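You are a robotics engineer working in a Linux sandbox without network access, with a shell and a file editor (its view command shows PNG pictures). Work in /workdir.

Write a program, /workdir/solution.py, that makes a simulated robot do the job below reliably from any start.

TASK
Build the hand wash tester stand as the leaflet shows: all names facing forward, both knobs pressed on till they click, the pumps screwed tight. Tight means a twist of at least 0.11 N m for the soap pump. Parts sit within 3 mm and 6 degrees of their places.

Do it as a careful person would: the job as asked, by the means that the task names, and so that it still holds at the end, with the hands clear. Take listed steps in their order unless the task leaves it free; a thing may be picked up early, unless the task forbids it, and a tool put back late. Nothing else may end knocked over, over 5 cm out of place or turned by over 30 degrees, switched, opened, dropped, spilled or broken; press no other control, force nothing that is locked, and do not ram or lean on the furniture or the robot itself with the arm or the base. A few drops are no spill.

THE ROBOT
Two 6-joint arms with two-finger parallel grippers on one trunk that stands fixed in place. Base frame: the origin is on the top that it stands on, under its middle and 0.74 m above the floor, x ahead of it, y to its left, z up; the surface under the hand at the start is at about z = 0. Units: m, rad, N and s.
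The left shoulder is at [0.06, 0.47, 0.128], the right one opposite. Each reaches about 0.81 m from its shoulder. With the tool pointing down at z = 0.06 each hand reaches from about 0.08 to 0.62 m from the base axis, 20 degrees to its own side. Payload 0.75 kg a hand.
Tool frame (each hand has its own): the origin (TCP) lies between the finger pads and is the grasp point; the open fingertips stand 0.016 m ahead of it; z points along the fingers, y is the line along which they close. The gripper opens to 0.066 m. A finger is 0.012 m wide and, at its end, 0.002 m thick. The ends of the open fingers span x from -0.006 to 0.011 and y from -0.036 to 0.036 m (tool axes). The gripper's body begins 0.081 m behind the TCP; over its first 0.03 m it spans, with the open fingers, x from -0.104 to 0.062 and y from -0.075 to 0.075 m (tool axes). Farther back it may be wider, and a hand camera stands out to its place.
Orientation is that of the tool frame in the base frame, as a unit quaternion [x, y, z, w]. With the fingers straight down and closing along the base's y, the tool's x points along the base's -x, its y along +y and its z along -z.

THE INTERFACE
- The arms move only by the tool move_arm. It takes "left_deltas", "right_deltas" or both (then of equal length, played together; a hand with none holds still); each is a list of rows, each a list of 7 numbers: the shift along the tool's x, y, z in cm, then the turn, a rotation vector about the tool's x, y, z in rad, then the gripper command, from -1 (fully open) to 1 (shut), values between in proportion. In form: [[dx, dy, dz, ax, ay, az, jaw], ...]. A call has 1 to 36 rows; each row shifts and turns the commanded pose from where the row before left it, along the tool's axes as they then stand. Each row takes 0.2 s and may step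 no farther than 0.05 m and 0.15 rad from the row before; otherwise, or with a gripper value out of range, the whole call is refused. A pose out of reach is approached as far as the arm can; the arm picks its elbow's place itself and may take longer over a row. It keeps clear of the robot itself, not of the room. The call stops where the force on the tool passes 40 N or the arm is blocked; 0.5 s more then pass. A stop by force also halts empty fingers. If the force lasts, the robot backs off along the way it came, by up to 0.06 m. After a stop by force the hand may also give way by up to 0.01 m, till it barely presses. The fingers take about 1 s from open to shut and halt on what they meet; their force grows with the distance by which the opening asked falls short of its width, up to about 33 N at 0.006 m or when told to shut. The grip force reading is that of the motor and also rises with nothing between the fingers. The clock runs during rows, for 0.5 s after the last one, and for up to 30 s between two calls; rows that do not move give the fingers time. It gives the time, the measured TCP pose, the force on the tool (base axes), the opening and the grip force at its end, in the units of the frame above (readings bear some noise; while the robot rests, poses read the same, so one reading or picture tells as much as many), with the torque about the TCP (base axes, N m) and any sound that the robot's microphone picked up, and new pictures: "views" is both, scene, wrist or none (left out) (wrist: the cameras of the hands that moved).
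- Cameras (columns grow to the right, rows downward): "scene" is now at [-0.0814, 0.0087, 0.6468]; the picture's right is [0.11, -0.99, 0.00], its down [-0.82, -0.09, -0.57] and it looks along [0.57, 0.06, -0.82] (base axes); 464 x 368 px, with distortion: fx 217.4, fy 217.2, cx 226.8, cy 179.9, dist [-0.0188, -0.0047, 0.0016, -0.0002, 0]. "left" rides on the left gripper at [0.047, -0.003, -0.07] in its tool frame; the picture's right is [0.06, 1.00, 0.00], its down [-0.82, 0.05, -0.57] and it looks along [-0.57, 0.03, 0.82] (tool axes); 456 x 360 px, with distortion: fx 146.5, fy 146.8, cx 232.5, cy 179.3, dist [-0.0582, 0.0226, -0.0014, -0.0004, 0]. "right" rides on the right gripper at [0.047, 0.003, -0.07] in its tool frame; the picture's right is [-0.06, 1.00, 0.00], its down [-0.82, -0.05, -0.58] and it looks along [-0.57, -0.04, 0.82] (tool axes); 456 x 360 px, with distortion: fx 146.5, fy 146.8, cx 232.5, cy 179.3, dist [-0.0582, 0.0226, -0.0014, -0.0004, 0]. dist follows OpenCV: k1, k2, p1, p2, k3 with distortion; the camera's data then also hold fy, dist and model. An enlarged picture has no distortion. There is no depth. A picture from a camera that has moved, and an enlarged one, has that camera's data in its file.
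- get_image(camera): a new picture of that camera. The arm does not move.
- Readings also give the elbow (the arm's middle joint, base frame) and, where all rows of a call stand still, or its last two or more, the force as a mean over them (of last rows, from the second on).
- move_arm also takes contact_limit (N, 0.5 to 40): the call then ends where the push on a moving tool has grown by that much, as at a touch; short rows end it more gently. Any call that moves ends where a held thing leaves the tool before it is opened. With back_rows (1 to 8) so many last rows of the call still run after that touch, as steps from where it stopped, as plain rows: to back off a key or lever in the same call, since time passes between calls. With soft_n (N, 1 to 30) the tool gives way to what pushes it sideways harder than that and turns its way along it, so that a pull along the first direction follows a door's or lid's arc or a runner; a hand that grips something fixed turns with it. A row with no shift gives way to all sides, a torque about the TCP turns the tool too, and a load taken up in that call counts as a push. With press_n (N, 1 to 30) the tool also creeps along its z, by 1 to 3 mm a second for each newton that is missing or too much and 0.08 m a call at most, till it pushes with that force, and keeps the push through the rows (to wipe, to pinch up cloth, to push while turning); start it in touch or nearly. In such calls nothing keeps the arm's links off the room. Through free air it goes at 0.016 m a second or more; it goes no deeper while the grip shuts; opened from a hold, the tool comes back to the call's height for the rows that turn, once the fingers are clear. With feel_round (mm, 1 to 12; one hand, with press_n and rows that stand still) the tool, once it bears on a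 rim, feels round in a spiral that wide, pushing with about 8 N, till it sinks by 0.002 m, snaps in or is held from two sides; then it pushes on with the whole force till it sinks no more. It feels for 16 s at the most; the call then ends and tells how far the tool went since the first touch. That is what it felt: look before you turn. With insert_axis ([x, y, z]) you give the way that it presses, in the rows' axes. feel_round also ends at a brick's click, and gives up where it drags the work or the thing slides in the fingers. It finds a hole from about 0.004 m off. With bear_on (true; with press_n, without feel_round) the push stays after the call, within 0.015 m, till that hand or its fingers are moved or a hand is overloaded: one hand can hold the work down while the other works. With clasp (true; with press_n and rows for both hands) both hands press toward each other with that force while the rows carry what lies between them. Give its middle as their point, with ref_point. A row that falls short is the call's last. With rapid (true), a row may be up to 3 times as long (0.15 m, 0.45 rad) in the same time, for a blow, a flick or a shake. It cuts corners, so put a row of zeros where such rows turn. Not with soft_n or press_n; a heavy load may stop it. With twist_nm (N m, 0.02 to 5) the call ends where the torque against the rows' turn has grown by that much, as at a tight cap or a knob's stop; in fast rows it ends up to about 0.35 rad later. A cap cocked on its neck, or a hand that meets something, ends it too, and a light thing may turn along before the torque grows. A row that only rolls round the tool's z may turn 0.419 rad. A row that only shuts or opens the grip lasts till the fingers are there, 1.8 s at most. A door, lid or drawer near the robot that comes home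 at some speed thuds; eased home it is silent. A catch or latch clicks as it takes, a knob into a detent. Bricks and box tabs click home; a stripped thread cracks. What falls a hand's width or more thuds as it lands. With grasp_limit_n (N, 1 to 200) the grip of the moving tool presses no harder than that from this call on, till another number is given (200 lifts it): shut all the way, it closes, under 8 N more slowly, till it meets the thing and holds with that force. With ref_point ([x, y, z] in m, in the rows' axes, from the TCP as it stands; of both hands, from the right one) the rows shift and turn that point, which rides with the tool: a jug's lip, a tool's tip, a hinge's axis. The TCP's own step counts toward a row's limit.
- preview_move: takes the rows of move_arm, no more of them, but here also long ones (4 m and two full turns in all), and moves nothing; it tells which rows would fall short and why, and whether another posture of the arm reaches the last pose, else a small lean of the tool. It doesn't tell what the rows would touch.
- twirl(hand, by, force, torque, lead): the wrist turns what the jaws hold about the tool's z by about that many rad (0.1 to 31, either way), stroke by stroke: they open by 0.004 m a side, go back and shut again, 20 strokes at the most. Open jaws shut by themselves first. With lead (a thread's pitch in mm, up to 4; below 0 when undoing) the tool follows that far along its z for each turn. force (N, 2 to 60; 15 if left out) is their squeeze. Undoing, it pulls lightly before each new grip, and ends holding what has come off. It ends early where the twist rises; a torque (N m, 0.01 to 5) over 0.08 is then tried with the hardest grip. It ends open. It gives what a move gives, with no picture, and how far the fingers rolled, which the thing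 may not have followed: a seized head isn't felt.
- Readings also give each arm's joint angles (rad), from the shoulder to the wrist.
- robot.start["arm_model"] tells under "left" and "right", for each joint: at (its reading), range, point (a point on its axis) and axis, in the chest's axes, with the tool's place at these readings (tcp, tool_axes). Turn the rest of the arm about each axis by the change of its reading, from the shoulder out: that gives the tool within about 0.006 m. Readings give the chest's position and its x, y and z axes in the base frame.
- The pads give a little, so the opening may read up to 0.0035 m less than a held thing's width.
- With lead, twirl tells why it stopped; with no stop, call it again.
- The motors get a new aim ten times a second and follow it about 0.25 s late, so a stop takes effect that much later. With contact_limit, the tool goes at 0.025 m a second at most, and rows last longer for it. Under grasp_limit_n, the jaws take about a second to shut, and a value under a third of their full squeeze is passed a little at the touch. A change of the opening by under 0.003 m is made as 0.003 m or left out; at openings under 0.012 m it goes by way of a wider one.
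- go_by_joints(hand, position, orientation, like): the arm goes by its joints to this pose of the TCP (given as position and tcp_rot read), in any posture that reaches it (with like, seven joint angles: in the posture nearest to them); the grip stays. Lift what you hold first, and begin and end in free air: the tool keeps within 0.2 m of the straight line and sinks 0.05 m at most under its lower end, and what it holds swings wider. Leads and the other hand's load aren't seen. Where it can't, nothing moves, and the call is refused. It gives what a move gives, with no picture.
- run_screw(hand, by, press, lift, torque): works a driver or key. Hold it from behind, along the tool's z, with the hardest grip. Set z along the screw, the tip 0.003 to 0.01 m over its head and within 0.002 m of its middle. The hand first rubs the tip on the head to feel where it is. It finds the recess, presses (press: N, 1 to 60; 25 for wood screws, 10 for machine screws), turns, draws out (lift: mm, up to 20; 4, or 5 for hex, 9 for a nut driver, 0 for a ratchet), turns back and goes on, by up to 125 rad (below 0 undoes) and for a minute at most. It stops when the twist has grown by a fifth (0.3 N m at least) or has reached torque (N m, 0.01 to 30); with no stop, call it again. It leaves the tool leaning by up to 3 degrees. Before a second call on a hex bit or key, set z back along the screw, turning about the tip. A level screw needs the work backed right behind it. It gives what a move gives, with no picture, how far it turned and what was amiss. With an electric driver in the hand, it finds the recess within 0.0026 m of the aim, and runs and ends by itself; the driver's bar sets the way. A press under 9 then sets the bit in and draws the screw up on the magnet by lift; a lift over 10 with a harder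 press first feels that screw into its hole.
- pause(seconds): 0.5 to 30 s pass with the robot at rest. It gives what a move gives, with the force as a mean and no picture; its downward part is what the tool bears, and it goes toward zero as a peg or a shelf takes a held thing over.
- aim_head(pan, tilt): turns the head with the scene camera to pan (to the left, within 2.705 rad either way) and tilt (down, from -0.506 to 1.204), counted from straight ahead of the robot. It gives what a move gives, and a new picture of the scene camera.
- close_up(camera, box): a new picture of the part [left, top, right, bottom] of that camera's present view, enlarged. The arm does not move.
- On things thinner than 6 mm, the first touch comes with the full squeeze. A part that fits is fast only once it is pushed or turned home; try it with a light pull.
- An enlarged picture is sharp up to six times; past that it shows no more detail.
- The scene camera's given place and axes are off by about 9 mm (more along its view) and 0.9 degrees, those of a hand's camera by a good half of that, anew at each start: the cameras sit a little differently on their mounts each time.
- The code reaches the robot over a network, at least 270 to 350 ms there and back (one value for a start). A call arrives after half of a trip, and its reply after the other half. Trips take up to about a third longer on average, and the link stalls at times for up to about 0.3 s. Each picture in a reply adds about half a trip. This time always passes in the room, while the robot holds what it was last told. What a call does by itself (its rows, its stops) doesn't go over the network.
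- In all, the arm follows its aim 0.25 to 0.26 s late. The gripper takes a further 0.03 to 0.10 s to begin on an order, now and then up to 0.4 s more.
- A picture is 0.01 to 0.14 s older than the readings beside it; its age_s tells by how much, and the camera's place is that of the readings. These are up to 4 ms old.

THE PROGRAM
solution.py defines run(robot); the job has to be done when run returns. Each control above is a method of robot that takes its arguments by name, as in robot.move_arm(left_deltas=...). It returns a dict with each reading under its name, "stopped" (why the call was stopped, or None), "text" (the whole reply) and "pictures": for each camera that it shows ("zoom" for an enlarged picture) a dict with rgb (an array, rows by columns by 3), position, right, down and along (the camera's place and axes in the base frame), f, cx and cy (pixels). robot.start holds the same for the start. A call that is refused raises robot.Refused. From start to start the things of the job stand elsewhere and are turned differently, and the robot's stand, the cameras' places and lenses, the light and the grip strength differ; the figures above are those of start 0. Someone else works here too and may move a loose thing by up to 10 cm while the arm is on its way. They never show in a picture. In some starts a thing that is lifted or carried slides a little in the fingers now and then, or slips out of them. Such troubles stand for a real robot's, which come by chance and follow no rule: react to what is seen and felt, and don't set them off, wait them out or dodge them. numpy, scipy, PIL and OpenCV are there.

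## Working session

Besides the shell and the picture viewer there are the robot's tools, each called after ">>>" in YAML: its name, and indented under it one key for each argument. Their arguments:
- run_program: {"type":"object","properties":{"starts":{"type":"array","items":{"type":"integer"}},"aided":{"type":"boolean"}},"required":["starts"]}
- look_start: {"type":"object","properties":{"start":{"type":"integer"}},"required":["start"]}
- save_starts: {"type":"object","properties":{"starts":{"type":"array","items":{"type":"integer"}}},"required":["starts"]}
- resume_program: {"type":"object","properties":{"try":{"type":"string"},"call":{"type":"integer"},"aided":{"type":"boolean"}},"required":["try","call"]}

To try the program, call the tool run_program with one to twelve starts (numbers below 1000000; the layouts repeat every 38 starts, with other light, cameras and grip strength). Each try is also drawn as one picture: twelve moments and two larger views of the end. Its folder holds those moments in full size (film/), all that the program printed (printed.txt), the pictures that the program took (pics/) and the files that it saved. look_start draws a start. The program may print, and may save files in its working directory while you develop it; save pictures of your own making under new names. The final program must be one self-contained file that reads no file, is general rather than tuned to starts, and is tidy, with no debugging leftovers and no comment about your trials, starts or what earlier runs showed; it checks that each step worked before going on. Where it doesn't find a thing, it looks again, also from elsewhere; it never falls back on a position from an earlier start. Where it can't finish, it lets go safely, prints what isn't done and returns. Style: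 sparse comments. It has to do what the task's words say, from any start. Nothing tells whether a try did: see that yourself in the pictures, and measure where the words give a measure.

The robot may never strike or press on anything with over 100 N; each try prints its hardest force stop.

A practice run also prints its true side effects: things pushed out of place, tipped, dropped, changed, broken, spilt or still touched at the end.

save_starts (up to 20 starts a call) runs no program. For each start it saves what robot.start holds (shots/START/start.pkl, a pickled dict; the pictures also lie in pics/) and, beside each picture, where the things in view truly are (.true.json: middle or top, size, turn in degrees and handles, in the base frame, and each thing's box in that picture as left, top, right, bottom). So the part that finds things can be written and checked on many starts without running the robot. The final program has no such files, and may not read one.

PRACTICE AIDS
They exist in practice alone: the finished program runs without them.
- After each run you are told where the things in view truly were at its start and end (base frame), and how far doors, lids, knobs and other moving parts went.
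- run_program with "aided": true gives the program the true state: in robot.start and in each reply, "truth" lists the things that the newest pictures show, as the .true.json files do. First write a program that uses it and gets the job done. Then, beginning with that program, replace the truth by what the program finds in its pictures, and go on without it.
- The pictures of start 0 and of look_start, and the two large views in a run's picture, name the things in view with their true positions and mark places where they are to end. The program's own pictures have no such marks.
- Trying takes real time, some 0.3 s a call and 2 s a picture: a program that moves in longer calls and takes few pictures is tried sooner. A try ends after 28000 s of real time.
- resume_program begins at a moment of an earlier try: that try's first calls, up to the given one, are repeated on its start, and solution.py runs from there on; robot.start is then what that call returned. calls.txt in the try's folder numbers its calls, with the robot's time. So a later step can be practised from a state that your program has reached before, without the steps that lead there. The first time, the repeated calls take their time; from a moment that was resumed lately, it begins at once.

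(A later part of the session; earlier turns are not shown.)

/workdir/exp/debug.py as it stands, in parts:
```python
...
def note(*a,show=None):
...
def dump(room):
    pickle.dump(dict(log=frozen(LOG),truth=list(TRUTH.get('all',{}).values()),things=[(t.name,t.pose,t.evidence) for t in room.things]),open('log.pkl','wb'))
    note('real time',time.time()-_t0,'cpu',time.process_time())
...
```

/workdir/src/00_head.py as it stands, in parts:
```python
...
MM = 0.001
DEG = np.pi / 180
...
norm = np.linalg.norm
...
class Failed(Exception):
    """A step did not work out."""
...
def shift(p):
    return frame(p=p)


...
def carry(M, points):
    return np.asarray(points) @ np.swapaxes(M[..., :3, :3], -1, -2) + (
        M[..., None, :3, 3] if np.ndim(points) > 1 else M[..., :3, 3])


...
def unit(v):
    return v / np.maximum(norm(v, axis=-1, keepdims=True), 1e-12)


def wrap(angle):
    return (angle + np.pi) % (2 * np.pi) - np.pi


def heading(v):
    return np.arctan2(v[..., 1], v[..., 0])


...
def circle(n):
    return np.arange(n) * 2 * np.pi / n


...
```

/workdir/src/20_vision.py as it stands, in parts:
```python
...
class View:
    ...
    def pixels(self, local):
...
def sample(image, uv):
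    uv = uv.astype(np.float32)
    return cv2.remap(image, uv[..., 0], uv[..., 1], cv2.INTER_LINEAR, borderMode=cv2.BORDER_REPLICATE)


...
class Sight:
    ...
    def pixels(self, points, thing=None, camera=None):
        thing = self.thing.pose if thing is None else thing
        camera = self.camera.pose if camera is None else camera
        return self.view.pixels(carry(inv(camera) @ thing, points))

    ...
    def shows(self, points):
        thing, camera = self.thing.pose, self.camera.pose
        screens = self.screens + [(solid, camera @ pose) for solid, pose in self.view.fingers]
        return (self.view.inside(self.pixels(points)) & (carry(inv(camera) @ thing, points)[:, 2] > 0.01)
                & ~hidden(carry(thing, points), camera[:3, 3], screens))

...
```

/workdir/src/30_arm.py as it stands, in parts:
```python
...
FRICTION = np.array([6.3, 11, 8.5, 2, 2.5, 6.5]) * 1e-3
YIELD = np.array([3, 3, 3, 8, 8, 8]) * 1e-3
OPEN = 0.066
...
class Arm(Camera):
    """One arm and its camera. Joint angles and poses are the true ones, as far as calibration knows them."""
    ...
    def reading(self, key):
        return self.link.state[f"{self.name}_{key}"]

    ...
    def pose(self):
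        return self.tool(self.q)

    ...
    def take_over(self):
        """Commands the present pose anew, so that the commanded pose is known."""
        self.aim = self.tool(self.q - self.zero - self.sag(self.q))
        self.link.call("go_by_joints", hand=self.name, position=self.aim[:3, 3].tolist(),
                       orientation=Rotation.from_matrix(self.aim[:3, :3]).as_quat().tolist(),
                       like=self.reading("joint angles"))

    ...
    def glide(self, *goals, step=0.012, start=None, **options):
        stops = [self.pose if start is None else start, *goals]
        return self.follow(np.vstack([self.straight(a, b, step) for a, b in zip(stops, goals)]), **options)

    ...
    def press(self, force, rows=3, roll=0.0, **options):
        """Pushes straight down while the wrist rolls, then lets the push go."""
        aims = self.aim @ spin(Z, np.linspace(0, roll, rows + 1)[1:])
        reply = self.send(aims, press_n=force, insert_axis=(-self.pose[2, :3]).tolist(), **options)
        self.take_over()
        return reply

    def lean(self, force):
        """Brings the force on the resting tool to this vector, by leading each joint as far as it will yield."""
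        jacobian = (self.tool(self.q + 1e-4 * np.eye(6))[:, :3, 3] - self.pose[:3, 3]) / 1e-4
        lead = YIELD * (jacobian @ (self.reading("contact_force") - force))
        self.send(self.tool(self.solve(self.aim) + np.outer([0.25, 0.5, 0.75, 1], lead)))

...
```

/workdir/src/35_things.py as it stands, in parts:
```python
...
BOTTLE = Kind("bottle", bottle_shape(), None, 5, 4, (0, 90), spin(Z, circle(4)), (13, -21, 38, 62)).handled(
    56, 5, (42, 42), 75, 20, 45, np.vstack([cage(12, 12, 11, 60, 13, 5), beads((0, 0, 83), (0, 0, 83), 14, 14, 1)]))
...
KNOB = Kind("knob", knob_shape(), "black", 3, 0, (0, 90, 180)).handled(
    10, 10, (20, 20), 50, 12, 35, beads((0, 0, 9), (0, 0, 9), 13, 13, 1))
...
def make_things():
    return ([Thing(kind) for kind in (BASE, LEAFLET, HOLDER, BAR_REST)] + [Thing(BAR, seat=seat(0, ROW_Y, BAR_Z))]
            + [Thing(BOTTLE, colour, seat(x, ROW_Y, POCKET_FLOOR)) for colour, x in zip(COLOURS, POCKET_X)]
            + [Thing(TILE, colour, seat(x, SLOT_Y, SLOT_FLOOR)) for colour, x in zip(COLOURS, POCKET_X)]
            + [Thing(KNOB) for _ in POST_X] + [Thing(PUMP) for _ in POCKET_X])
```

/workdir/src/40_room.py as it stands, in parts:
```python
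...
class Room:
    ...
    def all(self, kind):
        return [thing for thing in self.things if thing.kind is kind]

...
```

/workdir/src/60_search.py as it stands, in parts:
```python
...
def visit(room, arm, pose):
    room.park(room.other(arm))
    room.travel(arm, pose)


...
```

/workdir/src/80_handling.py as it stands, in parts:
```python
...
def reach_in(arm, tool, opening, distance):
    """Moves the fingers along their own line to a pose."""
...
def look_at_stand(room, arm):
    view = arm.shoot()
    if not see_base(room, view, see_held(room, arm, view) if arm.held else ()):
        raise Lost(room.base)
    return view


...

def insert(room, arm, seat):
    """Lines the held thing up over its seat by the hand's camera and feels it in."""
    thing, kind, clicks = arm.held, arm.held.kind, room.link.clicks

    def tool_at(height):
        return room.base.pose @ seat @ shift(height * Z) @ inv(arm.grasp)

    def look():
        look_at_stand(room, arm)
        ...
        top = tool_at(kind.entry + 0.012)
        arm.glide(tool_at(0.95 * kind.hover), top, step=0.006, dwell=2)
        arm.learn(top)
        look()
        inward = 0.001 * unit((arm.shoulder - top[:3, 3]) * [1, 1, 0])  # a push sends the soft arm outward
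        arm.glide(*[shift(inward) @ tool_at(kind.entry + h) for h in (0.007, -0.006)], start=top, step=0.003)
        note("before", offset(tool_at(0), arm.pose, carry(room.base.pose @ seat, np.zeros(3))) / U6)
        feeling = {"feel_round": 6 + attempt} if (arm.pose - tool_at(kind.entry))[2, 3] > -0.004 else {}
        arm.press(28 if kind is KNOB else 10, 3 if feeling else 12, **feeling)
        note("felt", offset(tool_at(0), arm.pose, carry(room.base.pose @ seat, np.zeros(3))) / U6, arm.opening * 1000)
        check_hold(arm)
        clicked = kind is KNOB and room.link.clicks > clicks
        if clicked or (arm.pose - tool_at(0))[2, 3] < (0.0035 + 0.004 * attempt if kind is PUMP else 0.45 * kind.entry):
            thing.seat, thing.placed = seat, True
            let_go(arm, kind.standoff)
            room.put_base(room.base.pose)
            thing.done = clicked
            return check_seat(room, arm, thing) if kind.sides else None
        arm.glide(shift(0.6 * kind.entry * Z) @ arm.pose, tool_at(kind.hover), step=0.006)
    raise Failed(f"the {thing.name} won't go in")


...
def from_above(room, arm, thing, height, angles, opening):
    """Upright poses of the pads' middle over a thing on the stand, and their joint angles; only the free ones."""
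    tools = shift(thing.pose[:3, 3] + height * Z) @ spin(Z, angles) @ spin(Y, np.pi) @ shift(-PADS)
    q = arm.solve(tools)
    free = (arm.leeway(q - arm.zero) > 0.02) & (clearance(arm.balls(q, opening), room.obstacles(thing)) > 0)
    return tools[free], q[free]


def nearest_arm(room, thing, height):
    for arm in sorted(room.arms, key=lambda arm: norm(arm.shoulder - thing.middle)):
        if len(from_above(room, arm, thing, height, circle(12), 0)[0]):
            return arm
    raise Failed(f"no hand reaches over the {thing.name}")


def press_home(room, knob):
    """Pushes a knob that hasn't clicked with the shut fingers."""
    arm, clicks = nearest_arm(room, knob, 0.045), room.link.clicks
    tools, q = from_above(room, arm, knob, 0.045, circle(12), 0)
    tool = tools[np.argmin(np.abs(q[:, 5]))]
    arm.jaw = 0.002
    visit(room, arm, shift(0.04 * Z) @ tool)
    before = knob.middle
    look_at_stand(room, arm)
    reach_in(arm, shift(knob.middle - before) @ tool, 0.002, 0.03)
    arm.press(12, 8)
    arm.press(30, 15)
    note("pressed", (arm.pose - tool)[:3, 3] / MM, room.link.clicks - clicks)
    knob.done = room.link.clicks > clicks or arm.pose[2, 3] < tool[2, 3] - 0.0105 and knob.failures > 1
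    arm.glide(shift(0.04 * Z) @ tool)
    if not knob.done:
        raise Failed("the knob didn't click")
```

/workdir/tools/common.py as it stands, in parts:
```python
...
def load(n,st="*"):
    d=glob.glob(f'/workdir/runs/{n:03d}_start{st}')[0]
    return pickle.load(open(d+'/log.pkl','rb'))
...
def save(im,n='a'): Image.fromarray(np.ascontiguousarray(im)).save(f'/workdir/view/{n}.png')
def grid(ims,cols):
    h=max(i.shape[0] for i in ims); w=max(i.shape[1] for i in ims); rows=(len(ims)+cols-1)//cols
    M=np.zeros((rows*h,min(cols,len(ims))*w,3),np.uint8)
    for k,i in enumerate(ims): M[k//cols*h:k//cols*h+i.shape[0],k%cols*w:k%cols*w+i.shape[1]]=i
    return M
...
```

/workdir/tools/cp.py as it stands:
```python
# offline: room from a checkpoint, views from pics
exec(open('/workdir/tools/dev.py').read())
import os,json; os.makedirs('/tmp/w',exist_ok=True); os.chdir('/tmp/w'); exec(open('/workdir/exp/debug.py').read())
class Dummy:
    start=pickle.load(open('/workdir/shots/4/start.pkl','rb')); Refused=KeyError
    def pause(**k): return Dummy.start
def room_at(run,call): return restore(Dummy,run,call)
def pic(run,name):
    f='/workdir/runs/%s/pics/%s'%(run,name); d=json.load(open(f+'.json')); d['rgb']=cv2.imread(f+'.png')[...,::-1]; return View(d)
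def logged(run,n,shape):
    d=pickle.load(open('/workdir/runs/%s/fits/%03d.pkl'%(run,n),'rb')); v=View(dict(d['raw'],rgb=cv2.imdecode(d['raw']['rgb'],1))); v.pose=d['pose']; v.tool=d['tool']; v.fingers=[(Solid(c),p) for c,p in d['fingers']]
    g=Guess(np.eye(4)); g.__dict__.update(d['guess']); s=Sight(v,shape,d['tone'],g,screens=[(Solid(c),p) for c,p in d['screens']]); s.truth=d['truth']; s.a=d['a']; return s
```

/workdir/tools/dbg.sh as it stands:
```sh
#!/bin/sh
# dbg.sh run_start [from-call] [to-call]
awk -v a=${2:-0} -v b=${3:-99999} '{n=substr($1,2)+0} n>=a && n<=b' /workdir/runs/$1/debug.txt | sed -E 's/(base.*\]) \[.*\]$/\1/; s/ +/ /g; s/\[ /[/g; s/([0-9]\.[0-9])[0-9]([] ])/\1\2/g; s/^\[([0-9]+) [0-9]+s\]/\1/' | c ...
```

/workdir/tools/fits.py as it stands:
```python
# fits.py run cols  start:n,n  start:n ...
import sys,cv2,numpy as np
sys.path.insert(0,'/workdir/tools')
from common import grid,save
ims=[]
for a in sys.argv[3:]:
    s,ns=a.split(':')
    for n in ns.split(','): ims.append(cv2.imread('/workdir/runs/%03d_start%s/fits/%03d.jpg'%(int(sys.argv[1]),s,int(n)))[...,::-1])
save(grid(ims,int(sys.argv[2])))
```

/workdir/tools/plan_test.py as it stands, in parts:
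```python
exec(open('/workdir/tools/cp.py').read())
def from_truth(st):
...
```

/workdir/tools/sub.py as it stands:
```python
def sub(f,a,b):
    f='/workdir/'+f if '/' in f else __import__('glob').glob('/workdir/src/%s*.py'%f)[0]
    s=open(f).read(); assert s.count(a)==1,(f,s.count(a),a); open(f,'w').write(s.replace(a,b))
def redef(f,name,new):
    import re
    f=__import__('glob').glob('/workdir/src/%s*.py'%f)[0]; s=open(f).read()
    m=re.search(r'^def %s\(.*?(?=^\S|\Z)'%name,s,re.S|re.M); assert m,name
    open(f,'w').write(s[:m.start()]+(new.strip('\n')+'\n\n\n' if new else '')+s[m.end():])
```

```bash
cd /workdir
python - <<'E'
exec(open('/workdir/tools/sub.py').read())
sub('30','np.array([3, 3, 3, 8, 8, 8])','np.array([4.5, 4, 4, 10, 9, 15])')
sub('80','''def insert(room''','''def push_till_click(arm, clicks):
    for force in (7, 12, 17, 22, 26, 30, 33, 34):
        if arm.link.clicks == clicks:
            arm.lean(force * Z)
            note("lean", arm.reading("contact_force"), arm.pose[:3, 3] / MM)
    arm.take_over()
    return arm.link.clicks > clicks


def insert(room''')
sub('80','arm.press(28 if kind is KNOB else 10, 3','arm.press(10, 3')
sub('80','''        clicked = kind is KNOB and room.link.clicks > clicks
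        if clicked or (arm''','''        if (arm''')
sub('80','''            thing.seat, thing.placed = seat, True
''','''            thing.done = kind is KNOB and push_till_click(arm, clicks)
            thing.seat, thing.placed = seat, True
''')
sub('80','''            thing.done = clicked
''','')
redef('80','press_home','''
def press_home(room, knob):
    """Pushes a knob that hasn't clicked with the fingertips."""
    arm, clicks = nearest_arm(room, knob, 0.034), room.link.clicks
    tools, q = from_above(room, arm, knob, 0.034, circle(12), 0.006)
    tool, before, arm.jaw = tools[np.argmin(np.abs(q[:, 5]))], knob.middle, 0.006
    visit(room, arm, shift(0.05 * Z) @ tool)
    look_at_stand(room, arm)
    reach_in(arm, shift(knob.middle - before) @ tool, 0.006, 0.04)
    knob.done = push_till_click(arm, clicks)
    arm.glide(shift(0.05 * Z) @ tool)
    if not knob.done:
        knob.placed, knob.crooked = not knob.failures % 2, True
        raise Failed("the knob didn't click")
''')
redef('80','push_till_click','''
def push_till_click(arm, clicks):
    """Pushes straight down, harder and harder, till more than so many clicks have been heard."""
    start = arm.pose
    with suppress(Failed):
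        for force in (7, 12, 17, 22, 26, 30, 33, 34):
            if arm.link.clicks == clicks and (start - arm.pose)[2, 3] < 0.01:
                arm.lean(force * Z)
                note("lean", arm.reading("contact_force"), (arm.pose - start)[:3, 3] / MM)
    arm.take_over()
    return arm.link.clicks > clicks
''')
E
cat > /tmp/f.py <<'E'
exec(open('/workdir/tools/cp.py').read())
out=[]
for f in sorted(glob.glob('/workdir/runs/%s_*/fits/*.pkl'%sys.argv[1])):
    d=pickle.load(open(f,'rb')); n=int(f[-7:-4]); run=f.split('/')[3]
    if d['a'][0]!='measure' or not ('bottle' in d['a'][1] or 'tile' in d['a'][1]) or d['a'][2]<.5: continue
    t=[t for t in make_things() if t.name==d['a'][1]][0]; s=logged(run,n,t.shape)
    x=[x for x in d['truth'] if t.tone in x['name'] and t.kind.name in x['name']]
    if not x: continue
    half, y, low, high = t.kind.name_zone
    z, xx = np.mgrid[low:high:0.5, -half:half:0.5]
    Z2,X2=np.mgrid[0:70:.5,-22:22:.5] if t.kind is BOTTLE else np.mgrid[0:30:.5,-22:22:.5]
    for k,face in enumerate(t.kind.faces):
        pts=carry(face,np.stack([xx,0*xx+y,z],-1)*MM); pose,uv=s.thing.pose@face,s.pixels(pts)
        if pose[2,2]<0: continue
        facing=-unit(s.camera.pose[:3,3]-carry(s.thing.pose,pts.mean((0,1))))@pose[:3,1]
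        sharp=abs(np.linalg.det([uv[0,2]-uv[0,0],uv[2,0]-uv[0,0]]))/norm(uv[2,0]-uv[0,0])
        if facing>.25 and sharp>.6 and s.shows(pts[::3,::3].reshape(-1,3)).all():
            shade=sample(s.view.rgb.mean(2),uv); st=ndimage.gaussian_filter(shade,(2.5,1))-ndimage.gaussian_filter(shade,(2.5,3.5))
            err=wrap(heading(pose[:3,0])-x[0]['yaw']*DEG)/DEG
            out.append(dict(run=run,n=n,name=t.name,facing=facing,sharp=sharp,rough=np.percentile(np.abs(st),80)/shade.mean(),tone=sample(s.tone,uv).mean(),label=abs(err)<40,err=(err+45)%90-45,
               img=sample(s.view.rgb,s.pixels(carry(face,np.stack([X2,0*X2+y,Z2],-1)*MM)))))
pickle.dump(out,open('/tmp/faces%s.pkl'%sys.argv[1],'wb'))
for kind in ('bottle','tile'):
  for lab in (1,0):
    o=[x for x in out if kind in x['name'] and x['label']==lab]
    print(kind,lab,len(o),'rough',np.percentile([x['rough'] for x in o],[0,5,25,50,75,95,100]).round(3).tolist(),'tone',np.percentile([x['tone'] for x in o],[0,5,25,50,75,95,100]),'yaw err',np.percentile([abs(x['err']) for x in o],[50,90,100]))
B=[x for x in out if 'bottle' in x['name']]; T=[x for x in out if 'tile' in x['name']]
def im(x):
    i=np.ascontiguousarray((np.clip(x['img'][::-1]/1.6,0,1)**.7*255).astype(np.uint8)); i=np.pad(i,((0,140-len(i)),(0,2),(0,0))); cv2.putText(i,'%.3f %.1f'%(x['rough'],x['tone']),(0,135),0,.4,(255,255,0)); return i
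sel=[]
for S in (B,T): sel+=sorted([x for x in S if x['label']],key=lambda x:x['rough'])[:7]+sorted([x for x in S if not x['label']],key=lambda x:-x['rough'])[:7]
sel+=sorted([x for x in B if x['label']],key=lambda x:-x['tone'])[:7]+sorted([x for x in B if not x['label']],key=lambda x:x['tone'])[:7]
save(grid([im(x) for x in sel],14))
E
python /tmp/f.py 023
```

```text
bottle 1 36 rough [0.051, 0.057, 0.067, 0.091, 0.106, 0.12, 0.147] tone [0.01 0.04 0.08 0.1  0.14 0.25 0.25] yaw err [0.43 1.05 2.  ]
bottle 0 63 rough [0.003, 0.003, 0.005, 0.007, 0.01, 0.015, 0.074] tone [0.47 0.84 0.99 1.   1.   1.   1.  ] yaw err [0.42 1.94 3.18]
tile 1 36 rough [0.128, 0.24, 0.313, 0.371, 0.438, 0.553, 0.584] tone [0.29 0.52 0.64 0.79 0.93 0.97 0.98] yaw err [0.49 0.82 1.76]
tile 0 27 rough [0.004, 0.005, 0.007, 0.011, 0.013, 0.019, 0.022] tone [0.83 0.96 0.99 1.   1.   1.   1.  ] yaw err [0.46 0.87 1.09]
```

View /workdir/view/a.png

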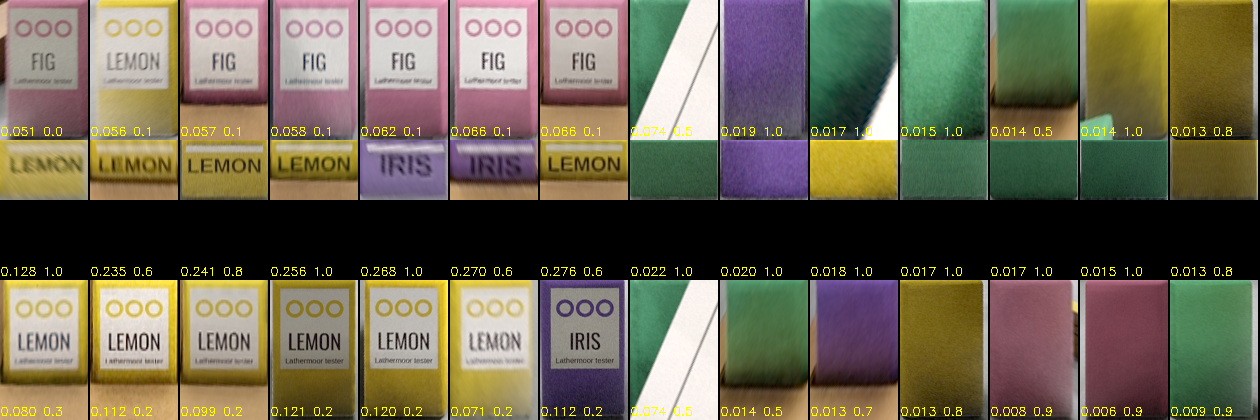

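```bash
cd /workdir; grep -h leaflet runs/023_*/debug.txt; tools/dbg.sh 023_start0 600 | grep -E 'pump' | grep -v -e spot -e FAILED| cut -c1-120 | tail -12; tools/dbg.sh 023_start7 0 90 | grep -E 'measure pump'; python tools/fits.py 23 3 7:1,40 0:25,27,28,29
```

```text
[6 10s]#1 leaflet 0.579 [534.21  33.74   0.  ]
[6 10s]#1 leaflet 0.562 [518.44  46.62   0.  ]
[6 10s]#1 leaflet 0.511 [536.82  74.9    0.  ]
[6 10s]#1 leaflet 0.545 [512.     9.02   0.  ]
[6 10s]#1 leaflet 0.584 [500.48  55.62   0.  ]
[6 10s]#1 leaflet 0.719 [524.04 -27.16   0.  ]
603#211 pump 0.929 0.9 [1.1 -0.1 0.5 13.9 3.4 -6.1]
617#213 pump 0.892 0.815 [0.7 0.2 -1.1 0.0 0.3 1.9]
628#215 pump 0.891 0.896 [0.8 0.5 -0.6 -0.4 0.6 4.1]
640#217 pump 0.846 0.862 [1.0 0.2 -0.1 -0.5 0.4 -0.5]
654#219 pump 0.859 0.902 [0.2 0.1 -1.3 0.2 0.2 6.4]
57#12 measure pump holder 0.878 1.0 [-0.9 0.5 1.2 0.0 0. -0.1]
69#24 measure pump 0.862 1.0 [-0.1 0.5 0.4 -0.5 0.1 -0.2]
70#25 measure pump 0.829 1.0 [-0.2 0.3 0.2 0.1 -0.6 0.3]
71#26 measure pump 0.722 1.0 [-0.2 0.3 0.0 0.0 -0.0 -0.5]
72#27 measure pump 0.802 1.0 [-0.1 0.1 0.3 0.5 -0.5 0.5]
```

View /workdir/view/a.png

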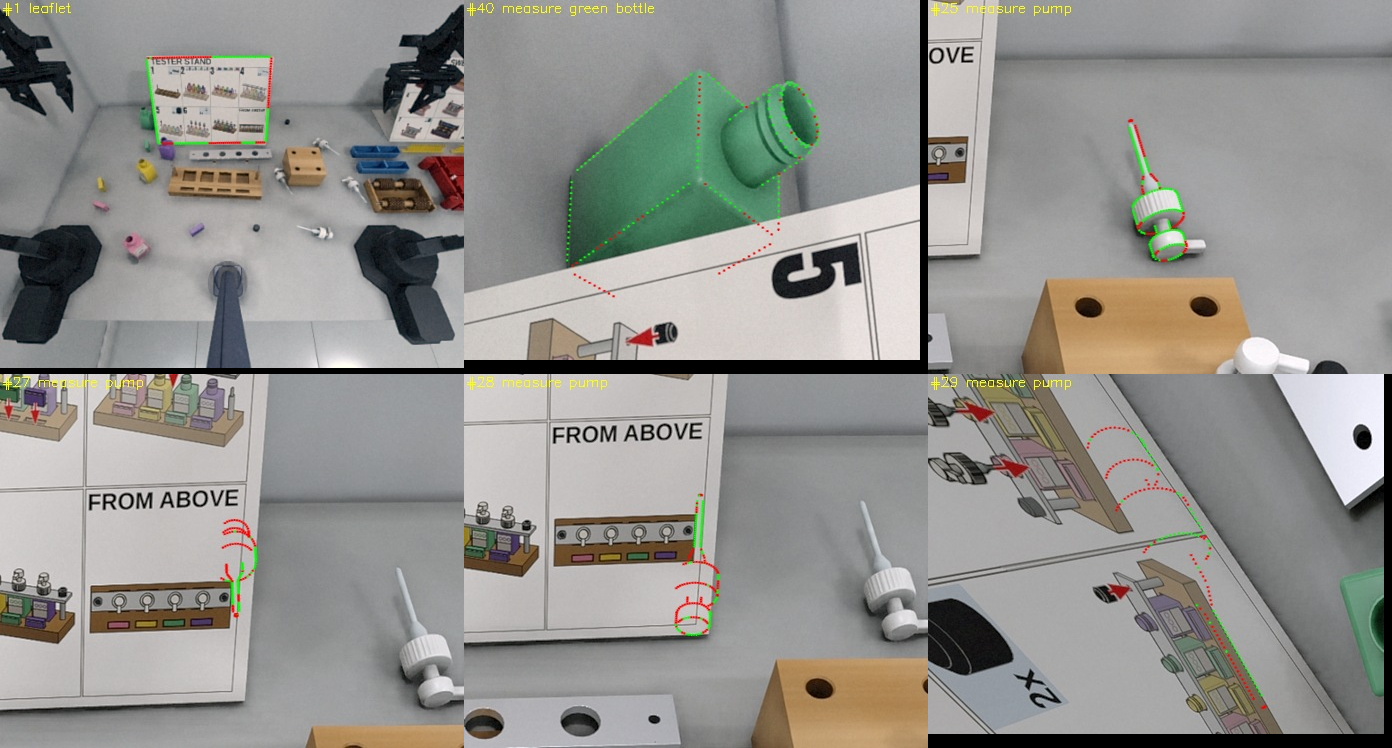

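```bash
cd /workdir; wc -l src/*.py; ls tools exp
```

```text
   97 src/00_head.py
  203 src/10_shapes.py
  262 src/20_vision.py
  236 src/30_arm.py
   97 src/35_things.py
  137 src/40_room.py
  110 src/50_calibration.py
  324 src/60_search.py
  128 src/70_plan.py
  214 src/80_handling.py
  116 src/85_screwing.py
   89 src/90_job.py
 2013 total
exp:
cal1.pkl
cal1.py
cal2.py
cal3.py
cal4.py
cal5.py
debug.py
e1.py
e10.py
e11.py
e2.py
e3.py
e4.py
e5.py
e6.py
e7.py
e8.py
e9.py
fing.py
full.py
geo1.py
geo2.py
lag.py
lib0.py
mounts.pkl
res.py

tools:
common.py
cp.py
dbg.sh
dev.py
fits.py
found.py
l6.py
mk.sh
mont.py
plan_test.py
sub.py
```

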